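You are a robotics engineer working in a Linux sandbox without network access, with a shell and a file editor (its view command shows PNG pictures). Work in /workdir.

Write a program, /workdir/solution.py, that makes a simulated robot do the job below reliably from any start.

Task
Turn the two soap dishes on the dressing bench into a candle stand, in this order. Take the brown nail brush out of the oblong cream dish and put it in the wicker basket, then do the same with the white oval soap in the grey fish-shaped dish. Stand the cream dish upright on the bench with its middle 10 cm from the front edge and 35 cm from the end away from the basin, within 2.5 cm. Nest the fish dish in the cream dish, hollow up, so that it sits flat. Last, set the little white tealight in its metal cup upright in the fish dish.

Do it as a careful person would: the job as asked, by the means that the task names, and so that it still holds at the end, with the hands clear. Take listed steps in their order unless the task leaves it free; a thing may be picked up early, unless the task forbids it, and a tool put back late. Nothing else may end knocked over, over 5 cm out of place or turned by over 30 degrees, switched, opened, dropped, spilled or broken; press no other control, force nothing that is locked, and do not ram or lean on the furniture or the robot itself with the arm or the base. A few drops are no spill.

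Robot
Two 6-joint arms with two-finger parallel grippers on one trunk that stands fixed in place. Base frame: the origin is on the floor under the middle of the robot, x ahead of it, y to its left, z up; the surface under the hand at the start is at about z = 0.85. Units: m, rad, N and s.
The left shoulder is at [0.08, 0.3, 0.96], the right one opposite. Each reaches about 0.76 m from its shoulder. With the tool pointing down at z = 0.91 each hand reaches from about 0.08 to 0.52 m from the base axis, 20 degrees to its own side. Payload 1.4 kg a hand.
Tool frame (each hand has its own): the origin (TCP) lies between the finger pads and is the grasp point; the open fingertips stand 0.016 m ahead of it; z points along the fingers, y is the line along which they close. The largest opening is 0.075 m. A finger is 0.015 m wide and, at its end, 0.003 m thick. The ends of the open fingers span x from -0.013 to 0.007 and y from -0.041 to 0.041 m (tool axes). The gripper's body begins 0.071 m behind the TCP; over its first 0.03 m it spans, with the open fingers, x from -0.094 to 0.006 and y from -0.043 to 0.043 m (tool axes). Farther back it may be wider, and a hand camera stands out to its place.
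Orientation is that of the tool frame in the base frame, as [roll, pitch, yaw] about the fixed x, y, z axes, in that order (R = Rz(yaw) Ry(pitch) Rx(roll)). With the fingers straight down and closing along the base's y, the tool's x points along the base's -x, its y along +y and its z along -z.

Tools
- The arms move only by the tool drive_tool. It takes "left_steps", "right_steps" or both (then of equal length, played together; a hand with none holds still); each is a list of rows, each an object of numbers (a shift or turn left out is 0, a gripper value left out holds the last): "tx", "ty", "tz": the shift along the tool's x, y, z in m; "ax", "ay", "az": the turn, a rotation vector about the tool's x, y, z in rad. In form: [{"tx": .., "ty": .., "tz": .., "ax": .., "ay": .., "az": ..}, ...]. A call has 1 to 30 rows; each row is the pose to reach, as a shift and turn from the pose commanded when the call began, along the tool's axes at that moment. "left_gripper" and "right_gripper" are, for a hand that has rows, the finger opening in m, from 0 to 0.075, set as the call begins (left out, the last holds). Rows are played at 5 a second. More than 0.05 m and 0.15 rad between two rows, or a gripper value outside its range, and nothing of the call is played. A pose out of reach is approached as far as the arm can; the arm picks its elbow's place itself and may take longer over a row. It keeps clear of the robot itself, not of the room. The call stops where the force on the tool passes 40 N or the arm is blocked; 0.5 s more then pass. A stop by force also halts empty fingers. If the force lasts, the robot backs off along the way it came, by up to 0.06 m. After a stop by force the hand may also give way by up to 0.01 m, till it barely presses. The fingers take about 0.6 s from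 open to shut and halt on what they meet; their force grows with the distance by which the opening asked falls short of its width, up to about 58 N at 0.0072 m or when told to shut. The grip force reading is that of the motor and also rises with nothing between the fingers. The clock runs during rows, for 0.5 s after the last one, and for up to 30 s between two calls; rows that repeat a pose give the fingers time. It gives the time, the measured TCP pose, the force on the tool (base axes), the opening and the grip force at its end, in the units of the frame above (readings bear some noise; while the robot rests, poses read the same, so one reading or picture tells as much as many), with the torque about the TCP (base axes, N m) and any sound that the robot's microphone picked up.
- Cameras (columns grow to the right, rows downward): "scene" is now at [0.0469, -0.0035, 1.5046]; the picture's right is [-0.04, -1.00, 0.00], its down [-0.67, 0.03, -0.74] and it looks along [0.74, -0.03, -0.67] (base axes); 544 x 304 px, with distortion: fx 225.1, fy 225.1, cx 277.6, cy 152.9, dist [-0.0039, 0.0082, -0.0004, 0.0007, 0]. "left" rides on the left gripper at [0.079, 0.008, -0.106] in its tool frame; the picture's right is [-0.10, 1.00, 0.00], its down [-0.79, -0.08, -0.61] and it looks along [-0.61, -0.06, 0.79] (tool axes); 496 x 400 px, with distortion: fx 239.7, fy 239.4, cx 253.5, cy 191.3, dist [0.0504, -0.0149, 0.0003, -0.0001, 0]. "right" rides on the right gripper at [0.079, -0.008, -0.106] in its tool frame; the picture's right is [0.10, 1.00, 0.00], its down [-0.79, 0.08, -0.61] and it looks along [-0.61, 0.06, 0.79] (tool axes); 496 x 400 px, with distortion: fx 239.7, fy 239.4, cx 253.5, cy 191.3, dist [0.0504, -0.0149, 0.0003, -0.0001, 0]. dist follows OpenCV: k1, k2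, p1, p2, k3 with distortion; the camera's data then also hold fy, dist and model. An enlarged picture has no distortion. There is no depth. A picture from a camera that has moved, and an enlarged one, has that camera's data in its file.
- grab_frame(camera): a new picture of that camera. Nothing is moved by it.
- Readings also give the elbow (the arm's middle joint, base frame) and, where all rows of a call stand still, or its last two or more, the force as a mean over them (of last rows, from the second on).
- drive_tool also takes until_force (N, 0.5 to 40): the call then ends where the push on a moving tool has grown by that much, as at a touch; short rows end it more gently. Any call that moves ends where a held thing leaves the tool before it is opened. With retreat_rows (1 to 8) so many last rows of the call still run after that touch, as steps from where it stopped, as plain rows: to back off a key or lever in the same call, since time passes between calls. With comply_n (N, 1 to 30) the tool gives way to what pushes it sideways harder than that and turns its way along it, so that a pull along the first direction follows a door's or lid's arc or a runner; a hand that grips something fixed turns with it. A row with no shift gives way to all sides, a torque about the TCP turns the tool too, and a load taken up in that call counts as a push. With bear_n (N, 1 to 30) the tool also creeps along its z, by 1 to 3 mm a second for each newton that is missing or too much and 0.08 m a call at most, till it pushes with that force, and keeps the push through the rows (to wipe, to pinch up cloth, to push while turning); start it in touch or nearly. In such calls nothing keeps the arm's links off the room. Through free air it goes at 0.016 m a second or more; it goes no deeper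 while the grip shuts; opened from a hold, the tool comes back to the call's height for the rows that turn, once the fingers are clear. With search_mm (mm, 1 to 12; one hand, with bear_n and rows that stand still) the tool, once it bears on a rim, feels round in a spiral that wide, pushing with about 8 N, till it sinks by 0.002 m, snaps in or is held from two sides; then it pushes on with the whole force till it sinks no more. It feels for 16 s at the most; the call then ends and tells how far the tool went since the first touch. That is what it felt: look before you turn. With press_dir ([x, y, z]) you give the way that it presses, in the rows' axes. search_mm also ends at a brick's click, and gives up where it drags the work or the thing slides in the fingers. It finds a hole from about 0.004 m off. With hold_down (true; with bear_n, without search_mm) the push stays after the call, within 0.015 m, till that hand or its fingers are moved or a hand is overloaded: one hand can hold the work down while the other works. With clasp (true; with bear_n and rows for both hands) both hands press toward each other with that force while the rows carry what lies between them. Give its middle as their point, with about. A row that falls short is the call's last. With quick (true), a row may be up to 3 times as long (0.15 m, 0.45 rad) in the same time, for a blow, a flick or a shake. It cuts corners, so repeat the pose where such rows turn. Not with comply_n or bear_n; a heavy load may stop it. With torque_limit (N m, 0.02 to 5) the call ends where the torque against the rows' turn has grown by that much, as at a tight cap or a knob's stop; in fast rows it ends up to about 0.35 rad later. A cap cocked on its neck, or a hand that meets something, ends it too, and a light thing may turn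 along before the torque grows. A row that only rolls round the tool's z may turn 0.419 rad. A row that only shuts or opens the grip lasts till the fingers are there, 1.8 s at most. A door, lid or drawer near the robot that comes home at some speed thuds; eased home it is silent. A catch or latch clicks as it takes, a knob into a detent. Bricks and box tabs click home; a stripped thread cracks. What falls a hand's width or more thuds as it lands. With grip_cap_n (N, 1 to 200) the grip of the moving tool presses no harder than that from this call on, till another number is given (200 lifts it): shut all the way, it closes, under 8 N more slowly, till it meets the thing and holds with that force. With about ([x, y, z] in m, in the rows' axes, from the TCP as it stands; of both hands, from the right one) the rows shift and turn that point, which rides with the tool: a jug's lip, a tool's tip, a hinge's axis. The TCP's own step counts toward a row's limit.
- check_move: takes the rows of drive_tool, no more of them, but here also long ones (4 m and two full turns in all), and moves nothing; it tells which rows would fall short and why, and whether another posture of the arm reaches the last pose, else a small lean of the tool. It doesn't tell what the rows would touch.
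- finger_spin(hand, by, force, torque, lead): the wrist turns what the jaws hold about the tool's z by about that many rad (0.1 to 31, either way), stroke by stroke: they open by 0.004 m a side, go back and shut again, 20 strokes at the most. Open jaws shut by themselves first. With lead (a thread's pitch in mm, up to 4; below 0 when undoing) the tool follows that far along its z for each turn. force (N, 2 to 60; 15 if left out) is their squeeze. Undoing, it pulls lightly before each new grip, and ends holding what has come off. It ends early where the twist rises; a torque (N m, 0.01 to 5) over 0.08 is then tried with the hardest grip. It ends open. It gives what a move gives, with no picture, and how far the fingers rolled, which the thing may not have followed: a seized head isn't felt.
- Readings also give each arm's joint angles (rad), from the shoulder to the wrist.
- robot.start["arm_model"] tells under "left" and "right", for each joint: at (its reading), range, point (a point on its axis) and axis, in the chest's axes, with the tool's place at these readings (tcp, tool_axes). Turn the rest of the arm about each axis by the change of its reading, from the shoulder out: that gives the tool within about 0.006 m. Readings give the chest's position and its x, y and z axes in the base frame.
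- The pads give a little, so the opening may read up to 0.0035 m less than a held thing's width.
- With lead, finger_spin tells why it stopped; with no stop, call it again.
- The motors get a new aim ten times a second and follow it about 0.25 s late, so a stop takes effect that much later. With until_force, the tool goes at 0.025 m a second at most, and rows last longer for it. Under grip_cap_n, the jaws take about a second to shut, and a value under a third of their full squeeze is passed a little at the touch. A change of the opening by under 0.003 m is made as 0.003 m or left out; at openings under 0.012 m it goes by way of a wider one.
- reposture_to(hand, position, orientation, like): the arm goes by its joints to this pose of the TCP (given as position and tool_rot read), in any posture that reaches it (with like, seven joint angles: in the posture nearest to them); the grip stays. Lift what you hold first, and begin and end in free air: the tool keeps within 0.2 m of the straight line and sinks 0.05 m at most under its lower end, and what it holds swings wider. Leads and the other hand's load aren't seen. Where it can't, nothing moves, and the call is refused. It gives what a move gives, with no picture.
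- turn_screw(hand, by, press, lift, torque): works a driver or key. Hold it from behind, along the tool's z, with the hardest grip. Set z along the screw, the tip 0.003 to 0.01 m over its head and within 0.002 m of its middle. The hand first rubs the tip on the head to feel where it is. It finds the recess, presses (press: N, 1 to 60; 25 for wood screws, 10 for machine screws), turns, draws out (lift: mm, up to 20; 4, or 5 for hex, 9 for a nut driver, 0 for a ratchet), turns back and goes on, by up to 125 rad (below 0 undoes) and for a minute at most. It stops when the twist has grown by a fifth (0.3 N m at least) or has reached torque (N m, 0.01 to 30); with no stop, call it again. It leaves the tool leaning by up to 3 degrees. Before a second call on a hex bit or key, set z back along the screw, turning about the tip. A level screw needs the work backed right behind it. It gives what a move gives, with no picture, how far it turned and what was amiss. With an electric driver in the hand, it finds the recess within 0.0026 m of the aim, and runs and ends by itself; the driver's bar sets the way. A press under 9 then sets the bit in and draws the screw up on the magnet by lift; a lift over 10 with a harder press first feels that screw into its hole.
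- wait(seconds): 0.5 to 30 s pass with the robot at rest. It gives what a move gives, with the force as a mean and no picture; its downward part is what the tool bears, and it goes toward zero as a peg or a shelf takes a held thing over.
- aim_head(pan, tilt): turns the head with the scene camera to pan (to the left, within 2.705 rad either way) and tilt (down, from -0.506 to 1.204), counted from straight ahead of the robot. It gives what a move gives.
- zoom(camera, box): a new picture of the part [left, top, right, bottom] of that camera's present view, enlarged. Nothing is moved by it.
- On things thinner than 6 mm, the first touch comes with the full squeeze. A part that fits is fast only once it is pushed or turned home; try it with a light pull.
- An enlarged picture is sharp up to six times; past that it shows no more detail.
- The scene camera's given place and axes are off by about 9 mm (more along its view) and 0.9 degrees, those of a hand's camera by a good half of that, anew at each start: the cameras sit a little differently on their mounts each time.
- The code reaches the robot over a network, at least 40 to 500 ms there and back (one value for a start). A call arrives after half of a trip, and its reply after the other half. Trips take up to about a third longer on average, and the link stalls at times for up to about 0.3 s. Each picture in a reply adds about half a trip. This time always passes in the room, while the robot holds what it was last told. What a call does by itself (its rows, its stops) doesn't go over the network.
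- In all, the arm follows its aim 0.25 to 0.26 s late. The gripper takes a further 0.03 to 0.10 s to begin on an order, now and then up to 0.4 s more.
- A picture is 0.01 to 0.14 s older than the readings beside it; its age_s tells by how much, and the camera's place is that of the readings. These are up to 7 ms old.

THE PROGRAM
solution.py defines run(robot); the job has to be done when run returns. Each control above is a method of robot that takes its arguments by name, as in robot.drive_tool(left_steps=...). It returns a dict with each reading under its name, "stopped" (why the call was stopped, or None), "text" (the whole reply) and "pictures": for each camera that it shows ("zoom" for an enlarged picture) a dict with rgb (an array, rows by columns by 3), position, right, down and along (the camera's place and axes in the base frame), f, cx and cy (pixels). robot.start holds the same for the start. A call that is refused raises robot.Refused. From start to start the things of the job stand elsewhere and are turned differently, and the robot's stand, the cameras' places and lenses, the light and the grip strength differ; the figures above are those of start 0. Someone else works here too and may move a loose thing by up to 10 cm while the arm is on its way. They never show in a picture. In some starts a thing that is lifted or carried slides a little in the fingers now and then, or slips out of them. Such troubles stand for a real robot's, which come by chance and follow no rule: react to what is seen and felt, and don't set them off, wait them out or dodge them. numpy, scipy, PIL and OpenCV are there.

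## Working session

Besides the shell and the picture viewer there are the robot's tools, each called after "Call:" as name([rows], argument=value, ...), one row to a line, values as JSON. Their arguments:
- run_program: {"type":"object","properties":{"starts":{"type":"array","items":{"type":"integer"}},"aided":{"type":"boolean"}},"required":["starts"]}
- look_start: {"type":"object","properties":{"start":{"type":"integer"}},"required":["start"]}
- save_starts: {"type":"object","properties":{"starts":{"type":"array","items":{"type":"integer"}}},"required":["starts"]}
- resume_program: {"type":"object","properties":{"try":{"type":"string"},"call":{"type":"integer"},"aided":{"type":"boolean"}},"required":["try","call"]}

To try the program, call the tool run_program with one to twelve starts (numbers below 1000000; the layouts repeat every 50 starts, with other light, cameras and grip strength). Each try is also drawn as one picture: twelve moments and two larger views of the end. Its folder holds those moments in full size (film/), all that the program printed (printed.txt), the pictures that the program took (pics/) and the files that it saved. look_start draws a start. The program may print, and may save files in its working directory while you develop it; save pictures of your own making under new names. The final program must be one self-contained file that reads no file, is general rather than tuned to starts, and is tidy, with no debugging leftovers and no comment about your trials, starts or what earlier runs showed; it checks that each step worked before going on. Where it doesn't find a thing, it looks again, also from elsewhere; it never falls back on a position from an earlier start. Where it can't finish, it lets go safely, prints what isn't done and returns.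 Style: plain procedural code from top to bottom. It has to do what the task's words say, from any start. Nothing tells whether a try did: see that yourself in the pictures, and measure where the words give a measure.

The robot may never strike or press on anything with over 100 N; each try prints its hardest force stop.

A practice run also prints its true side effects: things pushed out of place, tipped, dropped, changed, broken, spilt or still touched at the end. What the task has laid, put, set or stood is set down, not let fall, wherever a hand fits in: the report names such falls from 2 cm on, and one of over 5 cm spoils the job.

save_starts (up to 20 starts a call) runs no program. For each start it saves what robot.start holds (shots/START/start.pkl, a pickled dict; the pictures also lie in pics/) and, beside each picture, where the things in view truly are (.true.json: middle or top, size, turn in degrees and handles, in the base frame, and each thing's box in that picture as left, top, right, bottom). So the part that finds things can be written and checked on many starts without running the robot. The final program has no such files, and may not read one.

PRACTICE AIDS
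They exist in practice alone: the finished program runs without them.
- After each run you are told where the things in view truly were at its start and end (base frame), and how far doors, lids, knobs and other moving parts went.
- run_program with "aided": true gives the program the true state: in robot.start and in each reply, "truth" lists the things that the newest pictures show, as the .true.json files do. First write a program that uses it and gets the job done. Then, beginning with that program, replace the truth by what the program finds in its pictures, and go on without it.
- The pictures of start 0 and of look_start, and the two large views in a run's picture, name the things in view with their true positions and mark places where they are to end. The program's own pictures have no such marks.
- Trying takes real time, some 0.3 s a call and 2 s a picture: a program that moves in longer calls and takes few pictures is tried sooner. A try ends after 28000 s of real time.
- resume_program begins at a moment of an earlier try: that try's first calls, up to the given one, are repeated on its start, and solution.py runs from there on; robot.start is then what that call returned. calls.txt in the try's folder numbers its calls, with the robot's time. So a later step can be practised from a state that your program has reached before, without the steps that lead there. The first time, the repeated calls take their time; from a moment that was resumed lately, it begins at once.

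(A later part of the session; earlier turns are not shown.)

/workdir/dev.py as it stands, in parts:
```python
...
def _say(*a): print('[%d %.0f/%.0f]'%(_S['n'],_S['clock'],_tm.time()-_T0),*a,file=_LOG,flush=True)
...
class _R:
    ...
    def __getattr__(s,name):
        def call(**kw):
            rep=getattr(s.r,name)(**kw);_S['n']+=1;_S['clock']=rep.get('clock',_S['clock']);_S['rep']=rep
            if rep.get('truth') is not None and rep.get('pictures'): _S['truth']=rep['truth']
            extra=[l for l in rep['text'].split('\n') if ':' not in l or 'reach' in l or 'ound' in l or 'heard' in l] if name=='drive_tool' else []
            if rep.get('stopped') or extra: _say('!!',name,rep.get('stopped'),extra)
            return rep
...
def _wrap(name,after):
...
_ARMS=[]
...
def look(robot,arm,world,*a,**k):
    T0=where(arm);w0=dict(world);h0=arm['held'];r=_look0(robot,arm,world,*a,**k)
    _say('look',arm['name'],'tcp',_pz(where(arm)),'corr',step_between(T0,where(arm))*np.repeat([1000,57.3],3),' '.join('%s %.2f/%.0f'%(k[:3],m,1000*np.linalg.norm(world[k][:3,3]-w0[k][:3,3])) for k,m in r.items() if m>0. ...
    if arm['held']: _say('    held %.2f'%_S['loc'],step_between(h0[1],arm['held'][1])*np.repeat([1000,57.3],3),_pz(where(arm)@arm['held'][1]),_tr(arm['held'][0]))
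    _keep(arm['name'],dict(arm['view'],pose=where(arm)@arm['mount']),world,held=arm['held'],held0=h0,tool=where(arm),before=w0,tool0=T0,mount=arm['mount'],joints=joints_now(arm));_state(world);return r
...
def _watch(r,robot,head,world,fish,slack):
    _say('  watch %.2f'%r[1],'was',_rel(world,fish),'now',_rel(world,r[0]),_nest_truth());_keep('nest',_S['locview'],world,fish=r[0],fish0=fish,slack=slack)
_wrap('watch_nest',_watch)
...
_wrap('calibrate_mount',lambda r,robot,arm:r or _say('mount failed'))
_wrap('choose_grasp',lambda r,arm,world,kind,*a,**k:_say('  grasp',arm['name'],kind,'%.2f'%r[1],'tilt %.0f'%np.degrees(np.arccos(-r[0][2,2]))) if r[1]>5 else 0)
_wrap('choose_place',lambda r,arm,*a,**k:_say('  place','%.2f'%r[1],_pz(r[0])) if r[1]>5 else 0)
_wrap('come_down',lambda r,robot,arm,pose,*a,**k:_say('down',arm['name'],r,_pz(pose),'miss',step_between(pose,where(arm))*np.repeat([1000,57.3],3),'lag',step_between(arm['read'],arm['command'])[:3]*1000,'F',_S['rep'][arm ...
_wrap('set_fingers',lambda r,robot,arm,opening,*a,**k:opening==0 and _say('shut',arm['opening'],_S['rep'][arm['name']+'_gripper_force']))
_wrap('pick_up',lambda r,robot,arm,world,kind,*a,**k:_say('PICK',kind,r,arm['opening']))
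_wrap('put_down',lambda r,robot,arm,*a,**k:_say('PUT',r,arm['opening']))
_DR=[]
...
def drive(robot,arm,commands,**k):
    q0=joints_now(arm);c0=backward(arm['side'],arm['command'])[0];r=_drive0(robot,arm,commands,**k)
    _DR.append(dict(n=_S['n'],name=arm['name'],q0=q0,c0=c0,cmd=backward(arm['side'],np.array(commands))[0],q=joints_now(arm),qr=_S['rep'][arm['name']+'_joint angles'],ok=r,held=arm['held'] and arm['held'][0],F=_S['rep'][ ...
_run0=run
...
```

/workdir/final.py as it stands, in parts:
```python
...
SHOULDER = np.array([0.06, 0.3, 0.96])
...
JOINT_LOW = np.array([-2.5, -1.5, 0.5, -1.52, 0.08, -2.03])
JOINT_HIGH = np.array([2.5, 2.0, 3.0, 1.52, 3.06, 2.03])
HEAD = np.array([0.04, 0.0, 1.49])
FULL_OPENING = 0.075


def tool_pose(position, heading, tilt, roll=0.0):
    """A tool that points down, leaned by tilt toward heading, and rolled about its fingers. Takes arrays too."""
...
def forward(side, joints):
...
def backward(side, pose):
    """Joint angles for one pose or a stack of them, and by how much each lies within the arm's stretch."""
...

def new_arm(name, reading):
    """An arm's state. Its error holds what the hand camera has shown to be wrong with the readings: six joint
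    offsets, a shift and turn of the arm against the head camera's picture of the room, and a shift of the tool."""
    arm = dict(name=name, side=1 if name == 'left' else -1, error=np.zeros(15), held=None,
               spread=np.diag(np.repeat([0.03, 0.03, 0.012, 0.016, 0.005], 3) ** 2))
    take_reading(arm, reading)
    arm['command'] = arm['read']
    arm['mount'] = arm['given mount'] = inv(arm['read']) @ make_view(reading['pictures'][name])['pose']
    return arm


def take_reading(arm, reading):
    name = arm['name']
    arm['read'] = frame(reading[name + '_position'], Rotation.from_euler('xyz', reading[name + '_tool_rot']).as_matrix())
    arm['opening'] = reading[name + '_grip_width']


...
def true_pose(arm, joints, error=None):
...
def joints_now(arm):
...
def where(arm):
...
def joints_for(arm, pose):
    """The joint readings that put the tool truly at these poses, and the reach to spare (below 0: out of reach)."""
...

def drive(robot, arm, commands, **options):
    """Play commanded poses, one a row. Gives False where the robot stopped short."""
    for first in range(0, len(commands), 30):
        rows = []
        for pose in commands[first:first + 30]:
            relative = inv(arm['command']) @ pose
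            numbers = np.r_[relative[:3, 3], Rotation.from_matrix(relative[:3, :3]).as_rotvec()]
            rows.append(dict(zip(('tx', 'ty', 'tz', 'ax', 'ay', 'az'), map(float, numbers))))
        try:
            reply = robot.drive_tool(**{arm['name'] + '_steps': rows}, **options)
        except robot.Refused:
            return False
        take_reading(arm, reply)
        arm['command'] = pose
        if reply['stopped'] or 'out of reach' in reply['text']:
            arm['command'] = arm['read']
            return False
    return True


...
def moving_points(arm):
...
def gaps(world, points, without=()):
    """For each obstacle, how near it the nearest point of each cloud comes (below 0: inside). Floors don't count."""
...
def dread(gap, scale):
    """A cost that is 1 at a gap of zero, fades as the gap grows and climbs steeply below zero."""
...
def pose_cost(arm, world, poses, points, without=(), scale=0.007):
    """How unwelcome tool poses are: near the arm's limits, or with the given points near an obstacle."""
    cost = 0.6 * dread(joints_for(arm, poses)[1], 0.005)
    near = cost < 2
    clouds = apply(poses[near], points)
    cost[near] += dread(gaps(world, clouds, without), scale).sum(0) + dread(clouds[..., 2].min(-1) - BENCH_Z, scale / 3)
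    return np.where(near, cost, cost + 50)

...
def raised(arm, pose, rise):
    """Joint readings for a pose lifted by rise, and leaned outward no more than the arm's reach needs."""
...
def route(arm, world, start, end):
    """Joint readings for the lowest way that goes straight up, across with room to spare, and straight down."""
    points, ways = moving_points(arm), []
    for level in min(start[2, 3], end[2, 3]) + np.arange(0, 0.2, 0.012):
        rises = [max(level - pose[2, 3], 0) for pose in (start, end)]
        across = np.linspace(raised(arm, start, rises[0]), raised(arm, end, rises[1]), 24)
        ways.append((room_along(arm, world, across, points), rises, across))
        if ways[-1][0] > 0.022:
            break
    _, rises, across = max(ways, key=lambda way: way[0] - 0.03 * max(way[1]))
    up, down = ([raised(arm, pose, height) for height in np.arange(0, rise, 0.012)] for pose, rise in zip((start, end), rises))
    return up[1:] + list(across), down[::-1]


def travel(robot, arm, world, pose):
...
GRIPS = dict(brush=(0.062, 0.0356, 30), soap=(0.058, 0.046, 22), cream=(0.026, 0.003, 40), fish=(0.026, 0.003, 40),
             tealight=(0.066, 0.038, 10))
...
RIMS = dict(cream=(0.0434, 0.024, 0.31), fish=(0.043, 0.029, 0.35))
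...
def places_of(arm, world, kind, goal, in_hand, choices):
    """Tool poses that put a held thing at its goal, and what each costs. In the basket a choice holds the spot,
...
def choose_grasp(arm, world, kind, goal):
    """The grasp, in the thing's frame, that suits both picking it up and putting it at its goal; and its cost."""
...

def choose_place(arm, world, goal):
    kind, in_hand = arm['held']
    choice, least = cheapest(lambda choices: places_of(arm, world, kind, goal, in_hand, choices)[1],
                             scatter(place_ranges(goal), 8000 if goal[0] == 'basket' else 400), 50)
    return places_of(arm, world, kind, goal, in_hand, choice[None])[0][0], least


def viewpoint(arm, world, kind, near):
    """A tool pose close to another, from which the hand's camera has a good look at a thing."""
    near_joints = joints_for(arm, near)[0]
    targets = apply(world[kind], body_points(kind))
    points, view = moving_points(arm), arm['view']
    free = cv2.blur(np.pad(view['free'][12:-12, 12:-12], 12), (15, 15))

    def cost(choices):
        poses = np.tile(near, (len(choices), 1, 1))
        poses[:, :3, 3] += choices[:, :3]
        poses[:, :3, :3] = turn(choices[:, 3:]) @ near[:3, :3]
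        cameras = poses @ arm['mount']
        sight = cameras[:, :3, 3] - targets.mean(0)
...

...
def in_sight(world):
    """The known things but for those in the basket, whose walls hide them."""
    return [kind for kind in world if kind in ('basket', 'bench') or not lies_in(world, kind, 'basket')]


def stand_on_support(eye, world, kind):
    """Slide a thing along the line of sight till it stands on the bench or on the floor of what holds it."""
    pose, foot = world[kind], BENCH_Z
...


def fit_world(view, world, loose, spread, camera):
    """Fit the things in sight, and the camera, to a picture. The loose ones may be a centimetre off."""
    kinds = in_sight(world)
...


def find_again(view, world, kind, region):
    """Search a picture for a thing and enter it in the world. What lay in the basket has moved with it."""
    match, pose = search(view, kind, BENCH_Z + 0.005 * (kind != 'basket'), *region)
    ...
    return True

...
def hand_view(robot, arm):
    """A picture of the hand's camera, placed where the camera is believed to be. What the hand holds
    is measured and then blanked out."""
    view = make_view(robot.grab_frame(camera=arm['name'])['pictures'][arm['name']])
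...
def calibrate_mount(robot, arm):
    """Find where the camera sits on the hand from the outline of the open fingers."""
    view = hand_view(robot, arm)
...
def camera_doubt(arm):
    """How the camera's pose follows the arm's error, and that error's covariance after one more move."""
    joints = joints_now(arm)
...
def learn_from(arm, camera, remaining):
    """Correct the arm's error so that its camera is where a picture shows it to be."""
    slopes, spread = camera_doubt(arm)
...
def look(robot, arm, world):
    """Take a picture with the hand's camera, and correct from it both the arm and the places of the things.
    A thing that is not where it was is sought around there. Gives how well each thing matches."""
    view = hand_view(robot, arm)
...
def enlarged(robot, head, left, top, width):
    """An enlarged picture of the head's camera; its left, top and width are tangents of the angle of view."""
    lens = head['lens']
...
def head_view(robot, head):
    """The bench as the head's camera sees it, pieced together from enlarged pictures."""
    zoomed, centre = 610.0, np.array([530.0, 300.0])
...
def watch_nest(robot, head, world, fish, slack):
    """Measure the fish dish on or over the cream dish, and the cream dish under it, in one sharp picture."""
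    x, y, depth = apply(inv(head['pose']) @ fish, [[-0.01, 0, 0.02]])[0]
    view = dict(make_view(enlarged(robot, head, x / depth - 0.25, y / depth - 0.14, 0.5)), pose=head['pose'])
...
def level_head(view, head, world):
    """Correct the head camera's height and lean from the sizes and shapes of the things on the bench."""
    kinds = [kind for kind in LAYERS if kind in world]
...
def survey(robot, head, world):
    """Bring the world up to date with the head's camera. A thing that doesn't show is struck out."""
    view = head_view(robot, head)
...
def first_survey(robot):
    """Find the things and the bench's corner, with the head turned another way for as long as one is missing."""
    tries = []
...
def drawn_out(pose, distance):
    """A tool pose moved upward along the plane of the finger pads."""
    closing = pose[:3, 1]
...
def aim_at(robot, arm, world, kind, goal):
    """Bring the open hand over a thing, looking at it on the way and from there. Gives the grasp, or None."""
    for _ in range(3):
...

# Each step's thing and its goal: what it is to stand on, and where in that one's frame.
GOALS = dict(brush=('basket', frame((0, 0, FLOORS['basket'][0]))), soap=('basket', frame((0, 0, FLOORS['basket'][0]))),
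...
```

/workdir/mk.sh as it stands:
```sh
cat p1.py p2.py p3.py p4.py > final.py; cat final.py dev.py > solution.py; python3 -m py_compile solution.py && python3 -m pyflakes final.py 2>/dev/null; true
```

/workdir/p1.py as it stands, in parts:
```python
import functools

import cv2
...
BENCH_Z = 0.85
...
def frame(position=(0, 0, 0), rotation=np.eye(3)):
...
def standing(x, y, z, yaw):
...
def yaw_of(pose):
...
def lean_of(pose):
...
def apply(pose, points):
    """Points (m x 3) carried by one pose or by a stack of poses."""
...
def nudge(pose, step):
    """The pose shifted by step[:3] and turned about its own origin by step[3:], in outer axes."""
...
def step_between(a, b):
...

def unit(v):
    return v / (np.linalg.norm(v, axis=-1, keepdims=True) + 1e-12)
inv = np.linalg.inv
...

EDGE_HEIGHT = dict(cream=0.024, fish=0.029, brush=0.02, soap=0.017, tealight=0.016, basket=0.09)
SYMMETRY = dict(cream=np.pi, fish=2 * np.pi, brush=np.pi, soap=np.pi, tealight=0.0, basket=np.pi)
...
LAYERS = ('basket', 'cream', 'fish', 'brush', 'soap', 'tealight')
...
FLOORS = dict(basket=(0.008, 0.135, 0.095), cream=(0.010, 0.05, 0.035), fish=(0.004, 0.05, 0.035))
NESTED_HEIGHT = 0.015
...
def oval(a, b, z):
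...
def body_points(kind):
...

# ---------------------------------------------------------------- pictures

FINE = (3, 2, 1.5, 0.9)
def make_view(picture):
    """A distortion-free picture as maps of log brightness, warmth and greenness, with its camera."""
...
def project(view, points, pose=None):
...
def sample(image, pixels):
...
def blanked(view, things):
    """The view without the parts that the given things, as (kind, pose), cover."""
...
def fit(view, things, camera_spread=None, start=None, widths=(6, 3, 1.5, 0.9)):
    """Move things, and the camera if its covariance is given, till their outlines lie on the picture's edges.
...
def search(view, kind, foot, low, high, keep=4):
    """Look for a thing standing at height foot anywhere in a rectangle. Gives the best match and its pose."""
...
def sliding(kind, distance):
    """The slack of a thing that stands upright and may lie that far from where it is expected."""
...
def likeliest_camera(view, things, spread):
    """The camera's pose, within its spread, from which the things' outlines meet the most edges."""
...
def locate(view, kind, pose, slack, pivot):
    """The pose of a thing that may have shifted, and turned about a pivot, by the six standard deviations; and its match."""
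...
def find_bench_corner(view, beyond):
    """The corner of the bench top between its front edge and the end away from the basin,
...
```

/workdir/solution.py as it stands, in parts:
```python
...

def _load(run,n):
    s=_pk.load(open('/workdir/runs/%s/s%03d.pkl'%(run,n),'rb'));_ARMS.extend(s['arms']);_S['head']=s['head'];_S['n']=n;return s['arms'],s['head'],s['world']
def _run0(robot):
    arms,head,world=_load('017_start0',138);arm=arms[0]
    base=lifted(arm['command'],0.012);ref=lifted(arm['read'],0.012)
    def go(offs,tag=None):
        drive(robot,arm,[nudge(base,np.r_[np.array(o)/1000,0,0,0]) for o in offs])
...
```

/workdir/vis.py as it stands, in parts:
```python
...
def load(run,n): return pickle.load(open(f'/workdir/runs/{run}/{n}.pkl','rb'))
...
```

View /workdir/pics/bk2.png

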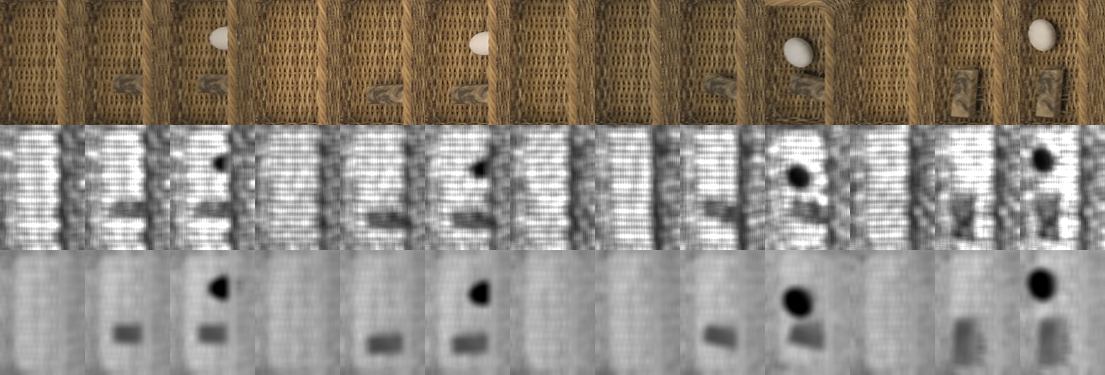

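```bash
cd /workdir; cp p2.py old/p2_v3.py; cp p3.py old/p3_v3.py; cp p4.py old/p4_v3.py; cp p1.py old/p1_v3.py; cp dev.py old/dev_v3.py
python3 - <<'E'
import re
s=open('p1.py').read()
s=s.replace("import functools\n","import collections\nimport functools\n")
s=s.replace('''def unit(v):''','''def slopes_of(pose_at, values):
    """How a pose changes with each of the values that it depends on."""
    return np.array([step_between(pose_at(values), pose_at(values + 1e-5 * e)) for e in np.eye(len(values))]).T / 1e-5


def unit(v):''')
open('p1.py','w').write(s)

s=open('p2.py').read()
a=s.index('def new_arm');b=s.index('def take_reading')
s=s[:a]+'''def new_arm(name, reading):
    """An arm's state. Its error holds what the hand camera has shown to be wrong with the readings: six joint
    offsets, a shift and turn of the arm against the head camera's picture of the room, and a shift of the tool."""
    arm = dict(name=name, side=1 if name == 'left' else -1, error=np.zeros(15), spread=FIRST_DOUBT, held=None)
    take_reading(arm, reading)
    arm['aim'] = joints_now(arm)
    arm['mount'] = arm['given mount'] = inv(arm['read']) @ make_view(reading['pictures'][name])['pose']
    return arm


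'''+s[b:]
s=s.replace("FULL_OPENING = 0.075\n","FULL_OPENING = 0.075\nFIRST_DOUBT = np.diag(np.repeat([0.03, 0.03, 0.012, 0.016, 0.005], 3) ** 2)\n")
a=s.index('def drive')
s=s[:a]+'''def drive(robot, arm, aims, **options):
    """Play aims for the joints, one a row. Gives False where the robot stopped short."""
    aims = np.clip(aims, JOINT_LOW - 0.035, JOINT_HIGH + 0.035)
    for part in np.split(aims, range(30, len(aims), 30)):
        rows = []
        for aim in part:
            relative = inv(forward(arm['side'], arm['aim'])) @ forward(arm['side'], aim)
            rows.append(dict(zip(('tx', 'ty', 'tz', 'ax', 'ay', 'az'), map(float, step_between(np.eye(4), relative)))))
        try:
            reply = robot.drive_tool(**{arm['name'] + '_steps': rows}, **options)
        except robot.Refused:
            return False
        take_reading(arm, reply)
        if reply['stopped'] or 'out of reach' in reply['text']:
            arm['aim'] = joints_now(arm)
            return False
        arm['aim'] = part[-1]
    return True


def follow(robot, arm, path, speed=0.15, keep_lag=False, **options):
    """Move smoothly through closely spaced joint readings, easing in and out.
    With keep_lag the aim stays as far ahead of the joints as friction and load have it now."""
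    path = np.array([joints_now(arm)] + list(path))
    poses = [forward(arm['side'], joints) for joints in path]
    steps = np.array([step_between(a, b) for a, b in zip(poses, poses[1:])])
    rows = np.maximum(np.linalg.norm(steps[:, :3], axis=1) / (0.2 * speed), np.linalg.norm(steps[:, 3:], axis=1) / 0.11)
    rows = np.r_[0, np.cumsum(rows + 1e-6)]
    shares = np.linspace(0, 1, int(1.2 * rows[-1]) + 3)[1:]
    shares = np.r_[shares - 0.2 * np.sin(2 * np.pi * shares) / (2 * np.pi), 1, 1]
    aims = np.stack([np.interp(shares * rows[-1], rows, joint) for joint in path.T], 1)
    return drive(robot, arm, aims + np.outer(1 - shares * (not keep_lag), arm['aim'] - path[0]), **options)


def glide(robot, arm, pose, speed=0.04, **options):
    """A short, straight move to a true pose."""
    start = where(arm)
    step = step_between(start, pose)
    shares = np.linspace(0, 1, 3 + int(np.abs(step / np.repeat([0.015, 0.1], 3)).max()))[1:]
    joints = joints_for(arm, np.array([nudge(start, share * step) for share in shares]))[0]
    return follow(robot, arm, np.clip(joints, JOINT_LOW - 0.01, JOINT_HIGH + 0.01), speed, True, **options)


def corrected_aim(arm, pose):
    """The joints' aim with most of what the tool misses a pose by added. Turns that would nearly cancel out
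    are left out, since one sticking joint would throw the tool far off."""
    joints, scale = joints_now(arm), np.repeat([0.001, 0.015], 3)
    slopes = slopes_of(lambda angles: true_pose(arm, angles), joints) / scale[:, None]
    step = np.linalg.solve(slopes.T @ slopes + np.eye(6) / 0.012 ** 2, slopes.T @ (step_between(where(arm), pose) / scale))
    return joints + np.clip(arm['aim'] - joints + step, -0.045, 0.045)


def settle(robot, arm, pose):
    """Make up for the joints' friction till the tool is at a pose."""
    for _ in range(4):
        if np.linalg.norm(step_between(where(arm), pose)[:3] * [1, 1, 0.7]) < 0.0018:
            break
        if not drive(robot, arm, [corrected_aim(arm, pose)] * 3):
            return False
    return True


def dab(robot, arm, pose):
    """Go up a little and come down again, aiming at a pose. The same way down leaves the same lag in the joints."""
    up = joints_for(arm, nudge(where(arm), [0, 0, 0.014, 0, 0, 0]))[0] - joints_now(arm)
    aims = corrected_aim(arm, pose) + np.outer([0.7, 1, 1, 0.8, 0.57, 0.36, 0.14, 0, 0, 0], up)
    return drive(robot, arm, np.r_[[arm['aim'] + 0.35 * up], aims])


def set_fingers(robot, arm, opening, squeeze=200):
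    return drive(robot, arm, [arm['aim']] * 3, grip_cap_n=squeeze, **{arm['name'] + '_gripper': float(opening)})
'''
open('p2.py','w').write(s)

s=open('p3.py').read()
s=s.replace('''    """How unwelcome tool poses are: near the arm's limits, or with the given points near an obstacle."""
    cost = 0.6 * dread(joints_for(arm, poses)[1], 0.005)
''','''    """How unwelcome tool poses are: near the arm's limits or its full stretch, or with the given points near an obstacle."""
    joints, spare = joints_for(arm, poses)
    cost = 0.6 * dread(spare, 0.005) + 0.4 * np.exp(-np.maximum(joints[:, 2] - JOINT_LOW[2], 0) / 0.25)
''').replace("near = cost < 2\n","near = cost < 2.4\n")
s=s.replace("if ways[-1][0] > 0.022:","if ways[-1][0] > 0.028:")
s=s.replace('''def choose_place(arm, world, goal):
    kind, in_hand''','''def choose_place(arm, world, goal):
    """Where the held thing is to lie, in the frame of its support; and the cost."""
    kind, in_hand''').replace("return places_of(arm, world, kind, goal, in_hand, choice[None])[0][0], least","return inv(world[goal[0]]) @ places_of(arm, world, kind, goal, in_hand, choice[None])[0][0] @ in_hand, least")
s=s.replace('''def viewpoint(arm, world, kind, near):
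    """A tool pose close to another, from which the hand's camera has a good look at a thing."""
    near_joints = joints_for(arm, near)[0]
    targets = apply(world[kind], body_points(kind))
''','''def viewpoint(arm, world, targets, near):
    """A tool pose close to another, from which the hand's camera has a good look at some points."""
    near_joints = joints_for(arm, near)[0]
''')
open('p3.py','w').write(s)
E
cat > p4.py <<'E'

# ---------------------------------------------------------------- finding the things

FOUND = dict(basket=0.45, cream=0.58, fish=0.55, brush=0.6, soap=0.62, tealight=0.7)
WHOLE_BENCH = (0.3, -0.48), (0.85, 0.48)


def apart(a, b):
    return np.linalg.norm(a[:2, 3] - b[:2, 3])


def lies_in(world, kind, holder):
    return kind in world and holder in world and holder in FLOORS and LAYERS.index(kind) > LAYERS.index(holder) and \
        (np.abs(apply(inv(world[holder]), [world[kind][:3, 3]])[0, :2]) < FLOORS[holder][1:]).all()


def in_sight(world):
    """The known things but for those in the basket, whose walls hide them."""
    return [kind for kind in world if kind == 'bench' or not lies_in(world, kind, 'basket')]


def stand_on_support(eye, world, kind):
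    """Slide a thing along the line of sight till it stands on the bench or on the floor of what holds it."""
    pose, foot = world[kind], BENCH_Z
    for holder in FLOORS:
        if lies_in(world, kind, holder):
            foot = world[holder][2, 3] + (NESTED_HEIGHT if kind == 'fish' else FLOORS[holder][0])
    foot += 0.0015 * (kind == 'brush')
    sight = pose[:3, 3] + [0, 0, EDGE_HEIGHT[kind]] - eye
    x, y, _ = eye + sight * (foot + EDGE_HEIGHT[kind] - eye[2]) / sight[2]
    world[kind] = standing(x, y, foot, yaw_of(pose))


def fit_world(view, world, loose, spread, camera):
    """Fit the things in sight, and the camera, to a picture. The loose ones may be a centimetre off."""
    kinds = in_sight(world)
    things = [(kind, world[kind], np.array([0.003, 0, 0, 0, 0, 0.01]) if kind == 'bench'
               else sliding(kind, 0.01 if kind in loose else 0.002)) for kind in kinds]
    poses, matches, remaining = fit(view, things, spread, [camera] + [world[kind] for kind in kinds], (4,) + FINE)
    return poses[0], remaining, dict(zip(kinds, poses[1:])), dict(zip(kinds, matches))


def find_again(view, world, kind, region):
    """Search a picture for a thing and enter it in the world. What lay in the basket has moved with it."""
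    match, pose = search(view, kind, BENCH_Z + 0.005 * (kind != 'basket'), *region)
    if match < FOUND[kind]:
        return False
    contents = {other: inv(world[kind]) @ world[other] for other in LAYERS if kind == 'basket' and lies_in(world, other, kind)}
    world[kind] = pose
    stand_on_support(view['pose'][:3, 3], world, kind)
    world.update({other: world[kind] @ inside for other, inside in contents.items()})
    return True


def find_in_basket(view, world, kind):
    """Against the wicker the brush shows as a patch of half its warmth and the soap as one without any."""
    if GOALS[kind][0] != 'basket':
        return False
    grid = np.dstack(np.meshgrid(np.arange(-0.12, 0.12, 0.002), np.arange(-0.08, 0.08, 0.002), [0.03], indexing='ij'))
    grid = apply(world['basket'], grid)
    pixels = project(view, grid)
    free = cv2.erode(np.uint8(sample(view['free'], pixels) > 0.99), np.ones((9, 9), np.uint8)) > 0
    warmth = cv2.blur(sample(view['maps'], pixels)[..., 1], (9, 9))
    patch = free & (warmth < dict(brush=0.58, soap=0.2)[kind] * np.median(warmth[free])) if free.any() else free
    if patch.sum() < 15:
        return False
    if not lies_in(world, kind, 'basket'):
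        world[kind] = standing(*grid[patch].mean(0)[:2], BENCH_Z + FLOORS['basket'][0], 0)
    return True

# ---------------------------------------------------------------- the hand cameras

def hand_view(robot, arm):
    """A picture of the hand's camera, placed where the camera is believed to be. What the hand holds
    is measured, unless it is the featureless soap, and then blanked out."""
    view = make_view(robot.grab_frame(camera=arm['name'])['pictures'][arm['name']])
    arm['read'] = view['pose'] @ inv(arm['given mount'])
    view['pose'] = arm['mount']
    if arm['held'] and arm['held'][0] != 'soap':
        kind, in_hand = arm['held']
        pose, match = locate(view, kind, in_hand, [0.004, 0.0015, 0.004, 0.1 if kind in RIMS else 0.03, 0.1, 0.05], np.zeros(3))
        if match > 0.5:
            arm['held'] = kind, pose
    arm['view'] = dict(blanked(view, [arm['held']] if arm['held'] else []), pose=where(arm) @ arm['mount'])
    return arm['view']


def calibrate_mount(robot, arm):
    """Find where the camera sits on the hand from the outline of the open fingers."""
    view = hand_view(robot, arm)
    view = dict(view, pose=arm['mount'], free=np.ones_like(view['free']))
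    poses, [(match, _)], _ = fit(view, [('fingers', np.eye(4), np.zeros(6))], np.diag(np.repeat([0.005, 0.007], 3) ** 2),
                                 widths=(10, 6, 3, 1.5, 1))
    if match > 0.6:
        arm['mount'] = poses[0]
    return match > 0.6


def camera_doubt(arm):
    """How the camera's pose follows the arm's error, and that error's covariance after one more move."""
    slopes = slopes_of(lambda error: true_pose(arm, joints_now(arm), error) @ arm['mount'], arm['error'])
    return slopes, arm['spread'] + np.diag(np.repeat([0.002, 0.006, 0.002, 0.0, 0.0005], 3) ** 2)


def learn_from(arm, camera, remaining):
    """Correct the arm's error so that its camera is where a picture shows it to be."""
    slopes, spread = camera_doubt(arm)
    gain = spread @ slopes.T @ inv(slopes @ spread @ slopes.T)
    for _ in range(2):
        arm['error'] = arm['error'] + gain @ step_between(where(arm) @ arm['mount'], camera)
    arm['spread'] = spread - gain @ slopes @ spread + gain @ remaining @ gain.T
    arm['view']['pose'] = camera


def look(robot, arm, world):
    """Take a picture with the hand's camera, and correct from it both the arm and the places of the things.
    A thing that is not where it was is sought around there. Gives how well each thing matches."""
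    view = hand_view(robot, arm)
    slopes, spread = camera_doubt(arm)
    spread = slopes @ spread @ slopes.T
    camera = likeliest_camera(view, [(kind, world[kind], None) for kind in in_sight(world)], 2 * spread)
    camera, remaining, poses, matches = fit_world(view, world, [], spread, camera)
    moved = [kind for kind in LAYERS if kind in matches and matches[kind][1] > 0.6 and matches[kind][0] < FOUND[kind] - 0.15
             and find_again(dict(view, pose=camera), world, kind, world[kind][:2, 3] + [[-0.12], [0.12]])]
    if moved:
        camera, remaining, poses, matches = fit_world(view, world, moved, spread, camera)
    clear = {kind: poses[kind] for kind, (match, _) in matches.items() if match > 0.4 and kind != 'bench'}
    if clear:
        learn_from(arm, camera, remaining)
        world.update(clear)
    return collections.defaultdict(float, {kind: match for kind, (match, _) in matches.items()})

# ---------------------------------------------------------------- the head camera

def enlarged(robot, head, left, top, width):
    """An enlarged picture of the head's camera; its left, top and width are tangents of the angle of view."""
    lens = head['lens']
    box = np.array([lens['cx'], lens['cy']] * 2) + lens['f'] * np.array([left, top, left + width, top + 0.562 * width])
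    box = np.clip(box, 0, lens['rgb'].shape[1::-1] * 2)
    return robot.zoom(camera='scene', box=[int(side) for side in box])['pictures']['zoom']


def head_view(robot, head):
    """The bench as the head's camera sees it, pieced together from enlarged pictures."""
    zoomed, centre = 610.0, np.array([530.0, 300.0])
    canvas = np.zeros((560, 1060, 3), np.uint8)
    for corner in ((-0.88, -0.5), (-0.01, -0.5), (-0.88, -0.03), (-0.01, -0.03)):
        part = enlarged(robot, head, *corner, 0.89)
        scale = zoomed / part['f']
        mapping = np.c_[scale * np.eye(2), centre - scale * np.array([part['cx'], part['cy']])]
        cv2.warpAffine(part['rgb'], mapping, canvas.shape[1::-1], canvas, cv2.INTER_CUBIC, cv2.BORDER_TRANSPARENT)
    view = make_view(dict(part, rgb=canvas, f=zoomed, cx=centre[0], cy=centre[1]))
    return dict(view, pose=head.setdefault('pose', view['pose']))


def watch_nest(robot, head, world, fish, slack):
    """Measure the fish dish on or over the cream dish, and the cream dish under it, in one sharp picture.
    Gives the fish dish's pose, and whether both showed."""
    x, y, depth = apply(inv(head['pose']) @ fish, [[-0.01, 0, 0.02]])[0]
    view = dict(make_view(enlarged(robot, head, x / depth - 0.25, y / depth - 0.14, 0.5)), pose=head['pose'])
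    fish, match = locate(view, 'fish', fish, slack, apply(fish, [[0, 0, 0.029]])[0])
    poses, [(cream_match, _)], _ = fit(blanked(view, [('fish', fish)]), [('cream', world['cream'], sliding('cream', 0.003))])
    if cream_match > 0.45:
        world['cream'] = poses[1]
    return fish, match > 0.45 and cream_match > 0.3


def measure_nest(robot, head, world):
    """Find out how the fish dish leans where it lies in the cream dish."""
    level = standing(*world['fish'][:2, 3], BENCH_Z + NESTED_HEIGHT - 0.001, yaw_of(world['fish']))
    world['fish'] = watch_nest(robot, head, world, level, [0.004, 0.004, 0.001, 0.03, 0.1, 0.05])[0]


def level_head(view, head, world):
    """Correct the head camera's height and lean from the sizes and shapes of the things on the bench."""
    kinds = [kind for kind in LAYERS if kind in world]
    poses, _, _ = fit(view, [(kind, world[kind], sliding(kind, 0.02)) for kind in kinds],
                      np.diag([1e-4, 1e-4, 0.008, 0.01, 0.01, 1e-4]) ** 2, widths=(3, 2, 1.5, 0.9, 0.9))
    head['pose'] = poses[0]
    world.update(zip(kinds, poses[1:]))


def survey(robot, head, world):
    """Bring the world up to date with the head's camera. A thing that doesn't show is struck out."""
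    view = head_view(robot, head)
    matches = fit_world(view, world, LAYERS, None, view['pose'])[3] if world else {}
    lost = [kind for kind in LAYERS if kind not in world or kind in matches and matches[kind][0] < FOUND[kind] - 0.1]
    for kind in lost:
        if not find_again(view, world, kind, WHOLE_BENCH) and kind != 'basket':
            world.pop(kind, None)
    if 'cream' not in world and 'fish' in world:
        trial = dict(world, cream=standing(*world['fish'][:2, 3], BENCH_Z, yaw_of(world['fish'])))
        stand_on_support(view['pose'][:3, 3], trial, 'fish')
        if fit_world(view, trial, LAYERS, None, view['pose'])[3]['cream'][0] > 0.5:
            world.update(trial)
    if world:
        poses = fit_world(view, world, LAYERS, None, view['pose'])[2]
        world.update({kind: poses[kind] for kind in LAYERS if kind in poses})
    if lies_in(world, 'fish', 'cream'):
        measure_nest(robot, head, world)
    return view


def first_survey(robot):
    """Find the things and the bench's corner, with the head turned another way for as long as one is missing."""
    results = []
    for pan, tilt in ((0.0, 0.95), (0.12, 0.88), (-0.15, 1.0), (0.0, 0.85)):
        robot.aim_head(pan=pan, tilt=tilt)
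        head, world = dict(lens=robot.start['pictures']['scene']), {}
        for _ in range(2):
            view = survey(robot, head, world)
            if len(world) >= 3:
                level_head(view, head, world)
            if len(world) == len(LAYERS):
                break
        if world:
            corner = find_bench_corner(dict(view, pose=head['pose']), max(pose[1, 3] for pose in world.values()) + 0.04)
            world.update({} if corner is None else dict(bench=corner))
        if len(world) > len(LAYERS):
            return head, world
        results.append((len(world) + 9 * ('bench' in world and 'basket' in world), pan, tilt, head, world))
    _, pan, tilt, head, world = max(results, key=lambda result: result[0])
    robot.aim_head(pan=pan, tilt=tilt)
    return head, world

# ---------------------------------------------------------------- handling

PARKED = np.array([-0.9, -0.115, 1.84, 1.419, np.pi / 2, 0])
TOO_COSTLY = 15
FLAT = np.radians(2.5)


def lifted(pose, rise):
    return nudge(pose, [0, 0, rise, 0, 0, 0])


def drawn_out(pose, distance):
    """A tool pose moved upward along the plane of the finger pads."""
    closing = pose[:3, 1]
    return nudge(pose, np.r_[distance * unit([0, 0, 1] - closing[2] * closing), 0, 0, 0])


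def rise(robot, arm, height):
    start = where(arm)
    return follow(robot, arm, [raised(arm, start, part) for part in np.linspace(0, height, 2 + int(height / 0.012))[1:]], 0.07, True)


def come_down(robot, arm, pose):
    """Descend in two stages: the first takes up the joints' slack, so that the second ends where it should."""
    return glide(robot, arm, drawn_out(pose, 0.01)) and glide(robot, arm, pose) and settle(robot, arm, pose)


def park(robot, arm, world):
    travel(robot, arm, world, true_pose(arm, PARKED))
    set_fingers(robot, arm, FULL_OPENING)
    arm['spread'] = arm['spread'] + 0.05 * FIRST_DOUBT


def is_holding(arm):
    if not arm['held']:
        return False
    width = GRIPS[arm['held'][0]][1]
    return max(width - 0.008, 0.0005) < arm['opening'] < width + 0.008


def aim_at(robot, arm, world, kind, goal):
    """Bring the open hand over a thing, looking at it on the way and from there. Gives the grasp, or None."""
    for _ in range(3):
        grasp, cost = choose_grasp(arm, world, kind, goal)
        lookout = viewpoint(arm, world, apply(world[kind], body_points(kind)), world[kind] @ grasp)
        if cost > TOO_COSTLY or not travel(robot, arm, world, lookout):
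            return None
        if look(robot, arm, world)[kind] < 0.4:
            arm['spread'] = arm['spread'] + 0.5 * FIRST_DOUBT
            return None
        grasp, cost = choose_grasp(arm, world, kind, goal)
        before = world[kind]
        set_fingers(robot, arm, GRIPS[kind][0])
        if cost > TOO_COSTLY or not travel(robot, arm, world, drawn_out(before @ grasp, 0.03)):
            return None
        if look(robot, arm, world)[kind] > 0.3 and apart(before, world[kind]) < 0.008:
            return grasp
    return None


def grip(robot, arm, world, kind, grasp):
    if grasp is None or not come_down(robot, arm, world[kind] @ grasp):
        return False
    set_fingers(robot, arm, 0, GRIPS[kind][2])
    arm['held'] = kind, inv(grasp)
    del world[kind]
    return is_holding(arm)


def release(robot, arm, world):
    """Open the fingers a little. The thing is taken to lie right under them till a picture tells more."""
    kind, in_hand = arm['held']
    world[kind] = where(arm) @ in_hand
    stand_on_support(world[kind][:3, 3] + [0, 0, 1], world, kind)
    set_fingers(robot, arm, min(arm['opening'] + 0.014, FULL_OPENING))
    arm['held'] = None


def steer_into_nest(robot, arm, head, world, seat):
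    """Dab the fish dish onto the cream dish till the head's camera shows it at its seat."""
    if not come_down(robot, arm, lifted(world['cream'] @ seat @ inv(arm['held'][1]), 0.006)):
        return False
    for attempt in range(10):
        fish, seen = watch_nest(robot, head, world, where(arm) @ arm['held'][1], [0.002, 0.002, 0.0005, 0.01, 0.03, 0.02])
        if not seen:
            return False
        arm['held'] = 'fish', inv(where(arm)) @ fish
        miss = step_between(seat, inv(world['cream']) @ fish)
        if (np.abs(miss) < np.array([0.0004, 0.001, 0.001, 0.02, 0.02, 0.04]) * (1 + 0.15 * attempt)).all():
            break
        if not dab(robot, arm, world['cream'] @ seat @ inv(arm['held'][1])):
            return False
    return is_holding(arm)


def nest_fish(robot, arm, head, world, seat):
    """The fish dish rests flat only in the very middle of the cream dish's rim, and tends to tip tail down.
    Set it there, loosen the grip and look; if it has slid askew, take it again and aim more the other way."""
    grasp, shift = inv(arm['held'][1]), -0.001
    for attempt in range(6):
        if attempt and not grip(robot, arm, world, 'fish', grasp):
            return
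        if not steer_into_nest(robot, arm, head, world, seat @ frame((shift, 0, 0))):
            return
        release(robot, arm, world)
        measure_nest(robot, head, world)
        if lean_of(world['fish']) < FLAT:
            return
        shift -= 0.0007 * np.sign(world['fish'][2, 0])


def put_down(robot, arm, head, world, goal):
    """Carry the held thing over its goal, make sure from there that the goal is still in place, and set it down."""
    support = goal[0]
    look(robot, arm, world)
    for _ in range(3):
        seat, cost = choose_place(arm, world, goal)
        before, pose = world[support], world[support] @ seat @ inv(arm['held'][1])
        if cost > TOO_COSTLY or not travel(robot, arm, world, lifted(pose, 0.11 if support == 'basket' else 0.035)):
            return
        if look(robot, arm, world)[support] < 0.25 and support in ('basket', 'fish'):
            return
        if apart(before, world[support]) < 0.01:
            break
    else:
        return
    pose = world[support] @ seat @ inv(arm['held'][1])
    if support == 'cream':
        nest_fish(robot, arm, head, world, seat)
    elif (support != 'basket' or travel(robot, arm, world, lifted(pose, 0.025))) and come_down(robot, arm, lifted(pose, 0.0015)):
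        release(robot, arm, world)


def spare_goals(world, kind):
    """The roomiest spot along the bench's front on either side of the stand's place."""
    found = []
    for distances in (np.arange(0.19, 0.08, -0.02), np.arange(0.51, 0.72, 0.02)):
        spots = np.array([frame((0.1, -distance, 0)) for distance in distances])
        clouds = apply(world['bench'] @ spots, body_points(kind))
        cost = dread(gaps(world, clouds, [kind]), 0.025).sum(0) + np.abs(distances - 0.35)
        found.append((cost.min(), ('bench', spots[cost.argmin()])))
    return [goal for _, goal in sorted(found, key=lambda hit: hit[0])]


def move(robot, arm, head, world, kind, goal):
    """Take a thing to a goal, or else to a spare spot, and bring the empty hand back."""
    if grip(robot, arm, world, kind, aim_at(robot, arm, world, kind, goal)) and rise(robot, arm, 0.02):
        for target in [goal] + spare_goals(world, kind):
            if is_holding(arm):
                put_down(robot, arm, head, world, target)
    if is_holding(arm):
        height = apply(where(arm), moving_points(arm))[:, 2].min() - BENCH_Z
        glide(robot, arm, lifted(where(arm), -height), until_force=8)
    if arm['held']:
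        release(robot, arm, world)
    glide(robot, arm, drawn_out(where(arm), 0.016))
    rise(robot, arm, 0.03)
    park(robot, arm, world)


def seek(robot, arms, world, kind, last_pose):
    """Look for a thing with the hands' cameras: where it last was, in the basket and along the bench."""
    spots = [world['basket']] + [world['bench'] @ frame((0.2, -distance, 0)) for distance in (0.15, 0.4, 0.65)]
    for spot in spots if last_pose is None else [last_pose] + spots:
        x, y = spot[:2, 3]
        arm = arms[int(y < -0.05)]
        near = tool_pose((np.clip(x - 0.05, 0.4, 0.62), y, BENCH_Z + 0.1), np.arctan2(y - SHOULDER[1] * arm['side'], x), 0.7)
        if travel(robot, arm, world, viewpoint(arm, world, oval(0.08, 0.08, BENCH_Z) + [x, y, 0], near)):
            look(robot, arm, world)
        park(robot, arm, world)
        if find_in_basket(arm['view'], world, kind) or find_again(arm['view'], world, kind, spot[:2, 3] + [[-0.17], [0.17]]):
            return

# ---------------------------------------------------------------- the job

# Each step's thing and its goal: what it is to stand on, and where in that one's frame.
GOALS = dict(brush=('basket', frame((0, 0, FLOORS['basket'][0]))), soap=('basket', frame((0, 0, FLOORS['basket'][0]))),
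             cream=('bench', frame((0.10, -0.35, 0))), fish=('cream', frame((0, 0, NESTED_HEIGHT))),
             tealight=('fish', frame((0, 0, FLOORS['fish'][0]))))
STEPS = dict(brush='put the nail brush in the basket', soap='put the soap in the basket',
             cream='stand the cream dish at its place', fish='nest the fish dish flat in the cream dish',
             tealight='set the tealight in the fish dish')


def steps_left(world, most_lean):
    def is_done(kind, support, offset):
        if support == 'basket':
            return lies_in(world, kind, 'basket')
        return kind in world and support in world and apart(world[kind], world[support] @ offset) < 0.015 \
            and (kind != 'fish' or lean_of(world[kind]) < most_lean)
    return [kind for kind, goal in GOALS.items() if not is_done(kind, *goal)]


def best_move(arms, world, kind, goals, tries):
    """The cheapest way of taking a thing to one of the goals: its cost, arm, thing and goal.
    An arm that has tried before is less welcome."""
    return min(((choose_grasp(arm, world, kind, goal)[1] + 0.3 * tries[kind, arm['name']], arm, kind, goal)
                for goal in goals for arm in arms), key=lambda plan: plan[0])


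def next_move(arms, world, kind, tries):
    """The move that brings a thing to its goal. Whatever lies on it or in its way goes to a spare spot first,
    and so does the thing itself where no arm can take it all the way."""
    for other in reversed(LAYERS):
        if lies_in(world, other, kind):
            return best_move(arms, world, other, spare_goals(world, other), tries)
    plan = best_move(arms, world, kind, [GOALS[kind]], tries)
    for other in ('tealight', 'fish', 'cream') if plan[0] > 3 else ():
        if other in world and other != GOALS[kind][0] and apart(world[other], world[kind]) > 0.03 \
                and not any(lies_in(world, content, other) for content in LAYERS):
            cleared = {name: pose for name, pose in world.items() if name != other}
            if best_move(arms, cleared, kind, [GOALS[kind]], tries)[0] < plan[0] - 2:
                return best_move(arms, world, other, spare_goals(world, other), tries)
    return plan if plan[0] < TOO_COSTLY else best_move(arms, world, kind, spare_goals(world, kind), tries)


def work(robot, arms, head, world):
    """Do the first step that the pictures show undone, till none is left or one keeps failing."""
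    tries, last_poses = collections.Counter(), {}
    while True:
        todo = steps_left(world, FLAT if tries['fish'] < 3 else 3 * FLAT)
        if not todo or tries[todo[0]] >= 8:
            return
        tries[todo[0]] += 1
        if todo[0] not in world:
            seek(robot, arms, world, todo[0], last_poses.get(todo[0]))
            if todo[0] not in world:
                return
        cost, arm, kind, goal = next_move(arms, world, todo[0], tries)
        if cost > TOO_COSTLY:
            return
        tries[kind, arm['name']] += 1
        move(robot, arm, head, world, kind, goal)
        last_poses.update(world)
        view = survey(robot, head, world)
        if kind not in in_sight(world) and not find_in_basket(view, world, kind) and not find_again(view, world, kind, WHOLE_BENCH):
            seek(robot, arms, world, kind, last_poses[kind])


def run(robot):
    arms = [new_arm(name, robot.start) for name in ('left', 'right')]
    for arm in arms:
        up = [raised(arm, where(arm), height) for height in np.arange(0.02, 0.13, 0.02)]
        follow(robot, arm, up + list(np.linspace(up[-1], PARKED, 20)))
        if not calibrate_mount(robot, arm):
            follow(robot, arm, np.linspace(PARKED, PARKED + [0.15, 0, 0, 0, 0, 0.5], 10))
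            calibrate_mount(robot, arm)
    head, world = first_survey(robot)
    if 'bench' in world and 'basket' in world:
        work(robot, arms, head, world)
    for kind in steps_left(world, FLAT):
        print('Not done:', STEPS[kind])
E
python3 - <<'E'
s=open('/workdir/dev.py').read()
s=s.replace("'lag',step_between(arm['read'],arm['command'])[:3]*1000","'lag',step_between(arm['read'],forward(arm['side'],arm['aim']))[:3]*1000")
s=s.replace("_wrap('pick_up',lambda r,robot,arm,world,kind,*a,**k:_say('PICK',kind,r,arm['opening']))","_wrap('grip',lambda r,robot,arm,world,kind,*a,**k:_say('PICK',kind,r,arm['opening']))\n_wrap('next_move',lambda r,*a:_say('MOVE',r[2],r[1]['name'],r[3][0],r[3][1][:2,3].tolist(),'%.2f'%r[0]))\n_wrap('find_in_basket',lambda r,v,w,kind:_say('  inbasket',kind,r))\n_wrap('seek',lambda r,robot,arms,w,kind,*a:_say('SEEK',kind,kind in w))\n_wrap('release',lambda r,robot,arm,w:_say('RELEASE',arm['opening']))\n_wrap('fit',lambda r,*a,**k:_S.update(fit=r[1]))")
s=s.replace("_wrap('put_down',lambda r,robot,arm,*a,**k:_say('PUT',r,arm['opening']))","_wrap('put_down',lambda r,robot,arm,*a,**k:arm['held'] and _say('PUT FAILED',arm['opening']))")
s=s.replace("q0=joints_now(arm);c0=backward(arm['side'],arm['command'])[0];","q0=joints_now(arm);c0=arm['aim'];").replace("cmd=backward(arm['side'],np.array(commands))[0]","cmd=np.array(commands)")
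s=s.replace("_say('  watch %.2f'%r[1],","_say('  watch %.2f %.2f'%(_S['loc'],_S['fit'][0][0]),")
s=s.replace("if arm['held']: _say('    held %.2f'%_S['loc']","if arm['held']: _say('    held %.2f'%_S.get('loc',0)")
s=s.replace("            rep=getattr(s.r,name)(**kw);","            try: rep=getattr(s.r,name)(**kw)\n            except s.Refused as e: _say('!! refused',name,str(e)[:200]);raise\n            ")
s=s.replace("_wrap('choose_grasp',lambda r,arm,world,kind,*a,**k:_say('  grasp',arm['name'],kind,'%.2f'%r[1],'tilt %.0f'%np.degrees(np.arccos(-r[0][2,2]))) if r[1]>5 else 0)\n","")
s=s.replace("if r[1]>5 else 0)\n_wrap('come_down'","if r[1]>3 else 0)\n_wrap('come_down'")
s+='''def _load(run,n):
    s=_pk.load(open('/workdir/runs/%s/s%03d.pkl'%(run,n),'rb'));_ARMS.extend(s['arms']);_S['head']=s['head'];_S['n']=n
    for a in s['arms']:
        if 'aim' not in a: a['aim']=backward(a['side'],a['command'])[0]
    return s['arms'],s['head'],s['world']
'''
open('/workdir/dev.py','w').write(s)
E
sh mk.sh
cat > e2.py <<'E'
def _run0(robot):
    arms,head,world=_load('017_start0',138);arm=arms[0]
    seat=choose_place(arm,world,GOALS['fish'])[0];grasp=inv(arm['held'][1])
    for i,shift in enumerate((-0.001,-0.002,0,-0.003,-0.001,-0.002,0.001,-0.0015,-0.0005,-0.0025)):
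        if i and not grip(robot,arm,world,'fish',grasp): return
        _say('SHIFT',shift)
        if not steer_into_nest(robot,arm,head,world,seat@frame((shift,0,0))): return
        release(robot,arm,world);measure_nest(robot,head,world)
E
cat final.py dev.py e2.py > solution.py
```

```text
(no output)
```

Call:
resume_program(try="017_start0", call=138, aided=true)

```text
start 0: the program ran to its end; ended at 668 s after 196 calls; force stops 0; side effects: none; picture: runs/019_start0/film.png
truly, at the start (base frame, m): worn nail brush middle [0.51, -0.08, 0.876], turned 180.0 degrees; guest basket top [0.7, 0.06, 0.858], turned -90.0 degrees; guest soap middle [0.51, 0.2, 0.871], turned -180.0 degrees; soap dish middle [0.51, -0.08, 0.862], turned 180.0 degrees; dressing bench top top [0.79, -0.36, 0.85], turned -180.0 degrees; fish soap dish middle [0.499, 0.2, 0.865], turned 180.0 degrees; soap dish top [0.51, -0.08, 0.86], turned 180.0 degrees; tealight middle [0.523, -0.244, 0.858], turned 121.0 degrees; spa dish top [0.51, 0.2, 0.854], turned 180.0 degrees; bench top left drawer middle [0.624, 0.171, 0.634], slid to 0.0 (shut 0.0, open 0.43); guest basket middle [0.7, 0.06, 0.9], turned -90.0 degrees; comb middle [0.79, -0.49, 0.852], turned 174.0 degrees; face cloth middle [0.839, -0.266, 0.853], its own corners [[0.997, -0.111, 0.853], [0.695, -0.108, 0.853], [0.687, -0.412, 0.853], [0.989, -0.414, 0.853]], 100% lying open; linen cupboard left door middle [0.434, -0.205, 0.449], turned to 0.0 degrees (shut 0.0, open 100.0)
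truly, at the end (base frame, m): worn nail brush middle [0.741, 0.107, 0.871], turned 144.0 degrees; guest basket top [0.731, 0.056, 0.858], turned -113.0 degrees; guest soap middle [0.746, 0.029, 0.875], turned 110.0 degrees; soap dish middle [0.495, 0.058, 0.862], turned -180.0 degrees; dressing bench top top [0.79, -0.36, 0.85], turned -180.0 degrees; fish soap dish middle [0.48, 0.057, 0.878], turned 180.0 degrees; soap dish top [0.495, 0.058, 0.86], turned -180.0 degrees; tealight middle [0.523, -0.244, 0.858], turned 121.0 degrees; spa dish top [0.489, 0.057, 0.867], turned 180.0 degrees; guest basket middle [0.731, 0.056, 0.9], turned -113.0 degrees; bench top left drawer middle [0.624, 0.171, 0.634], slid to 0.0 (shut 0.0, open 0.43)
truly, parts that move: bench top left drawer slides from 0 (shut) to 430 (open) mm: 0 at the start, 0 to 0 on the way, 0 at the end; linen cupboard left door turns from 0 (shut) to 100 (open) degrees: 0 at the start, 0 to 0 on the way, 0 at the end
```

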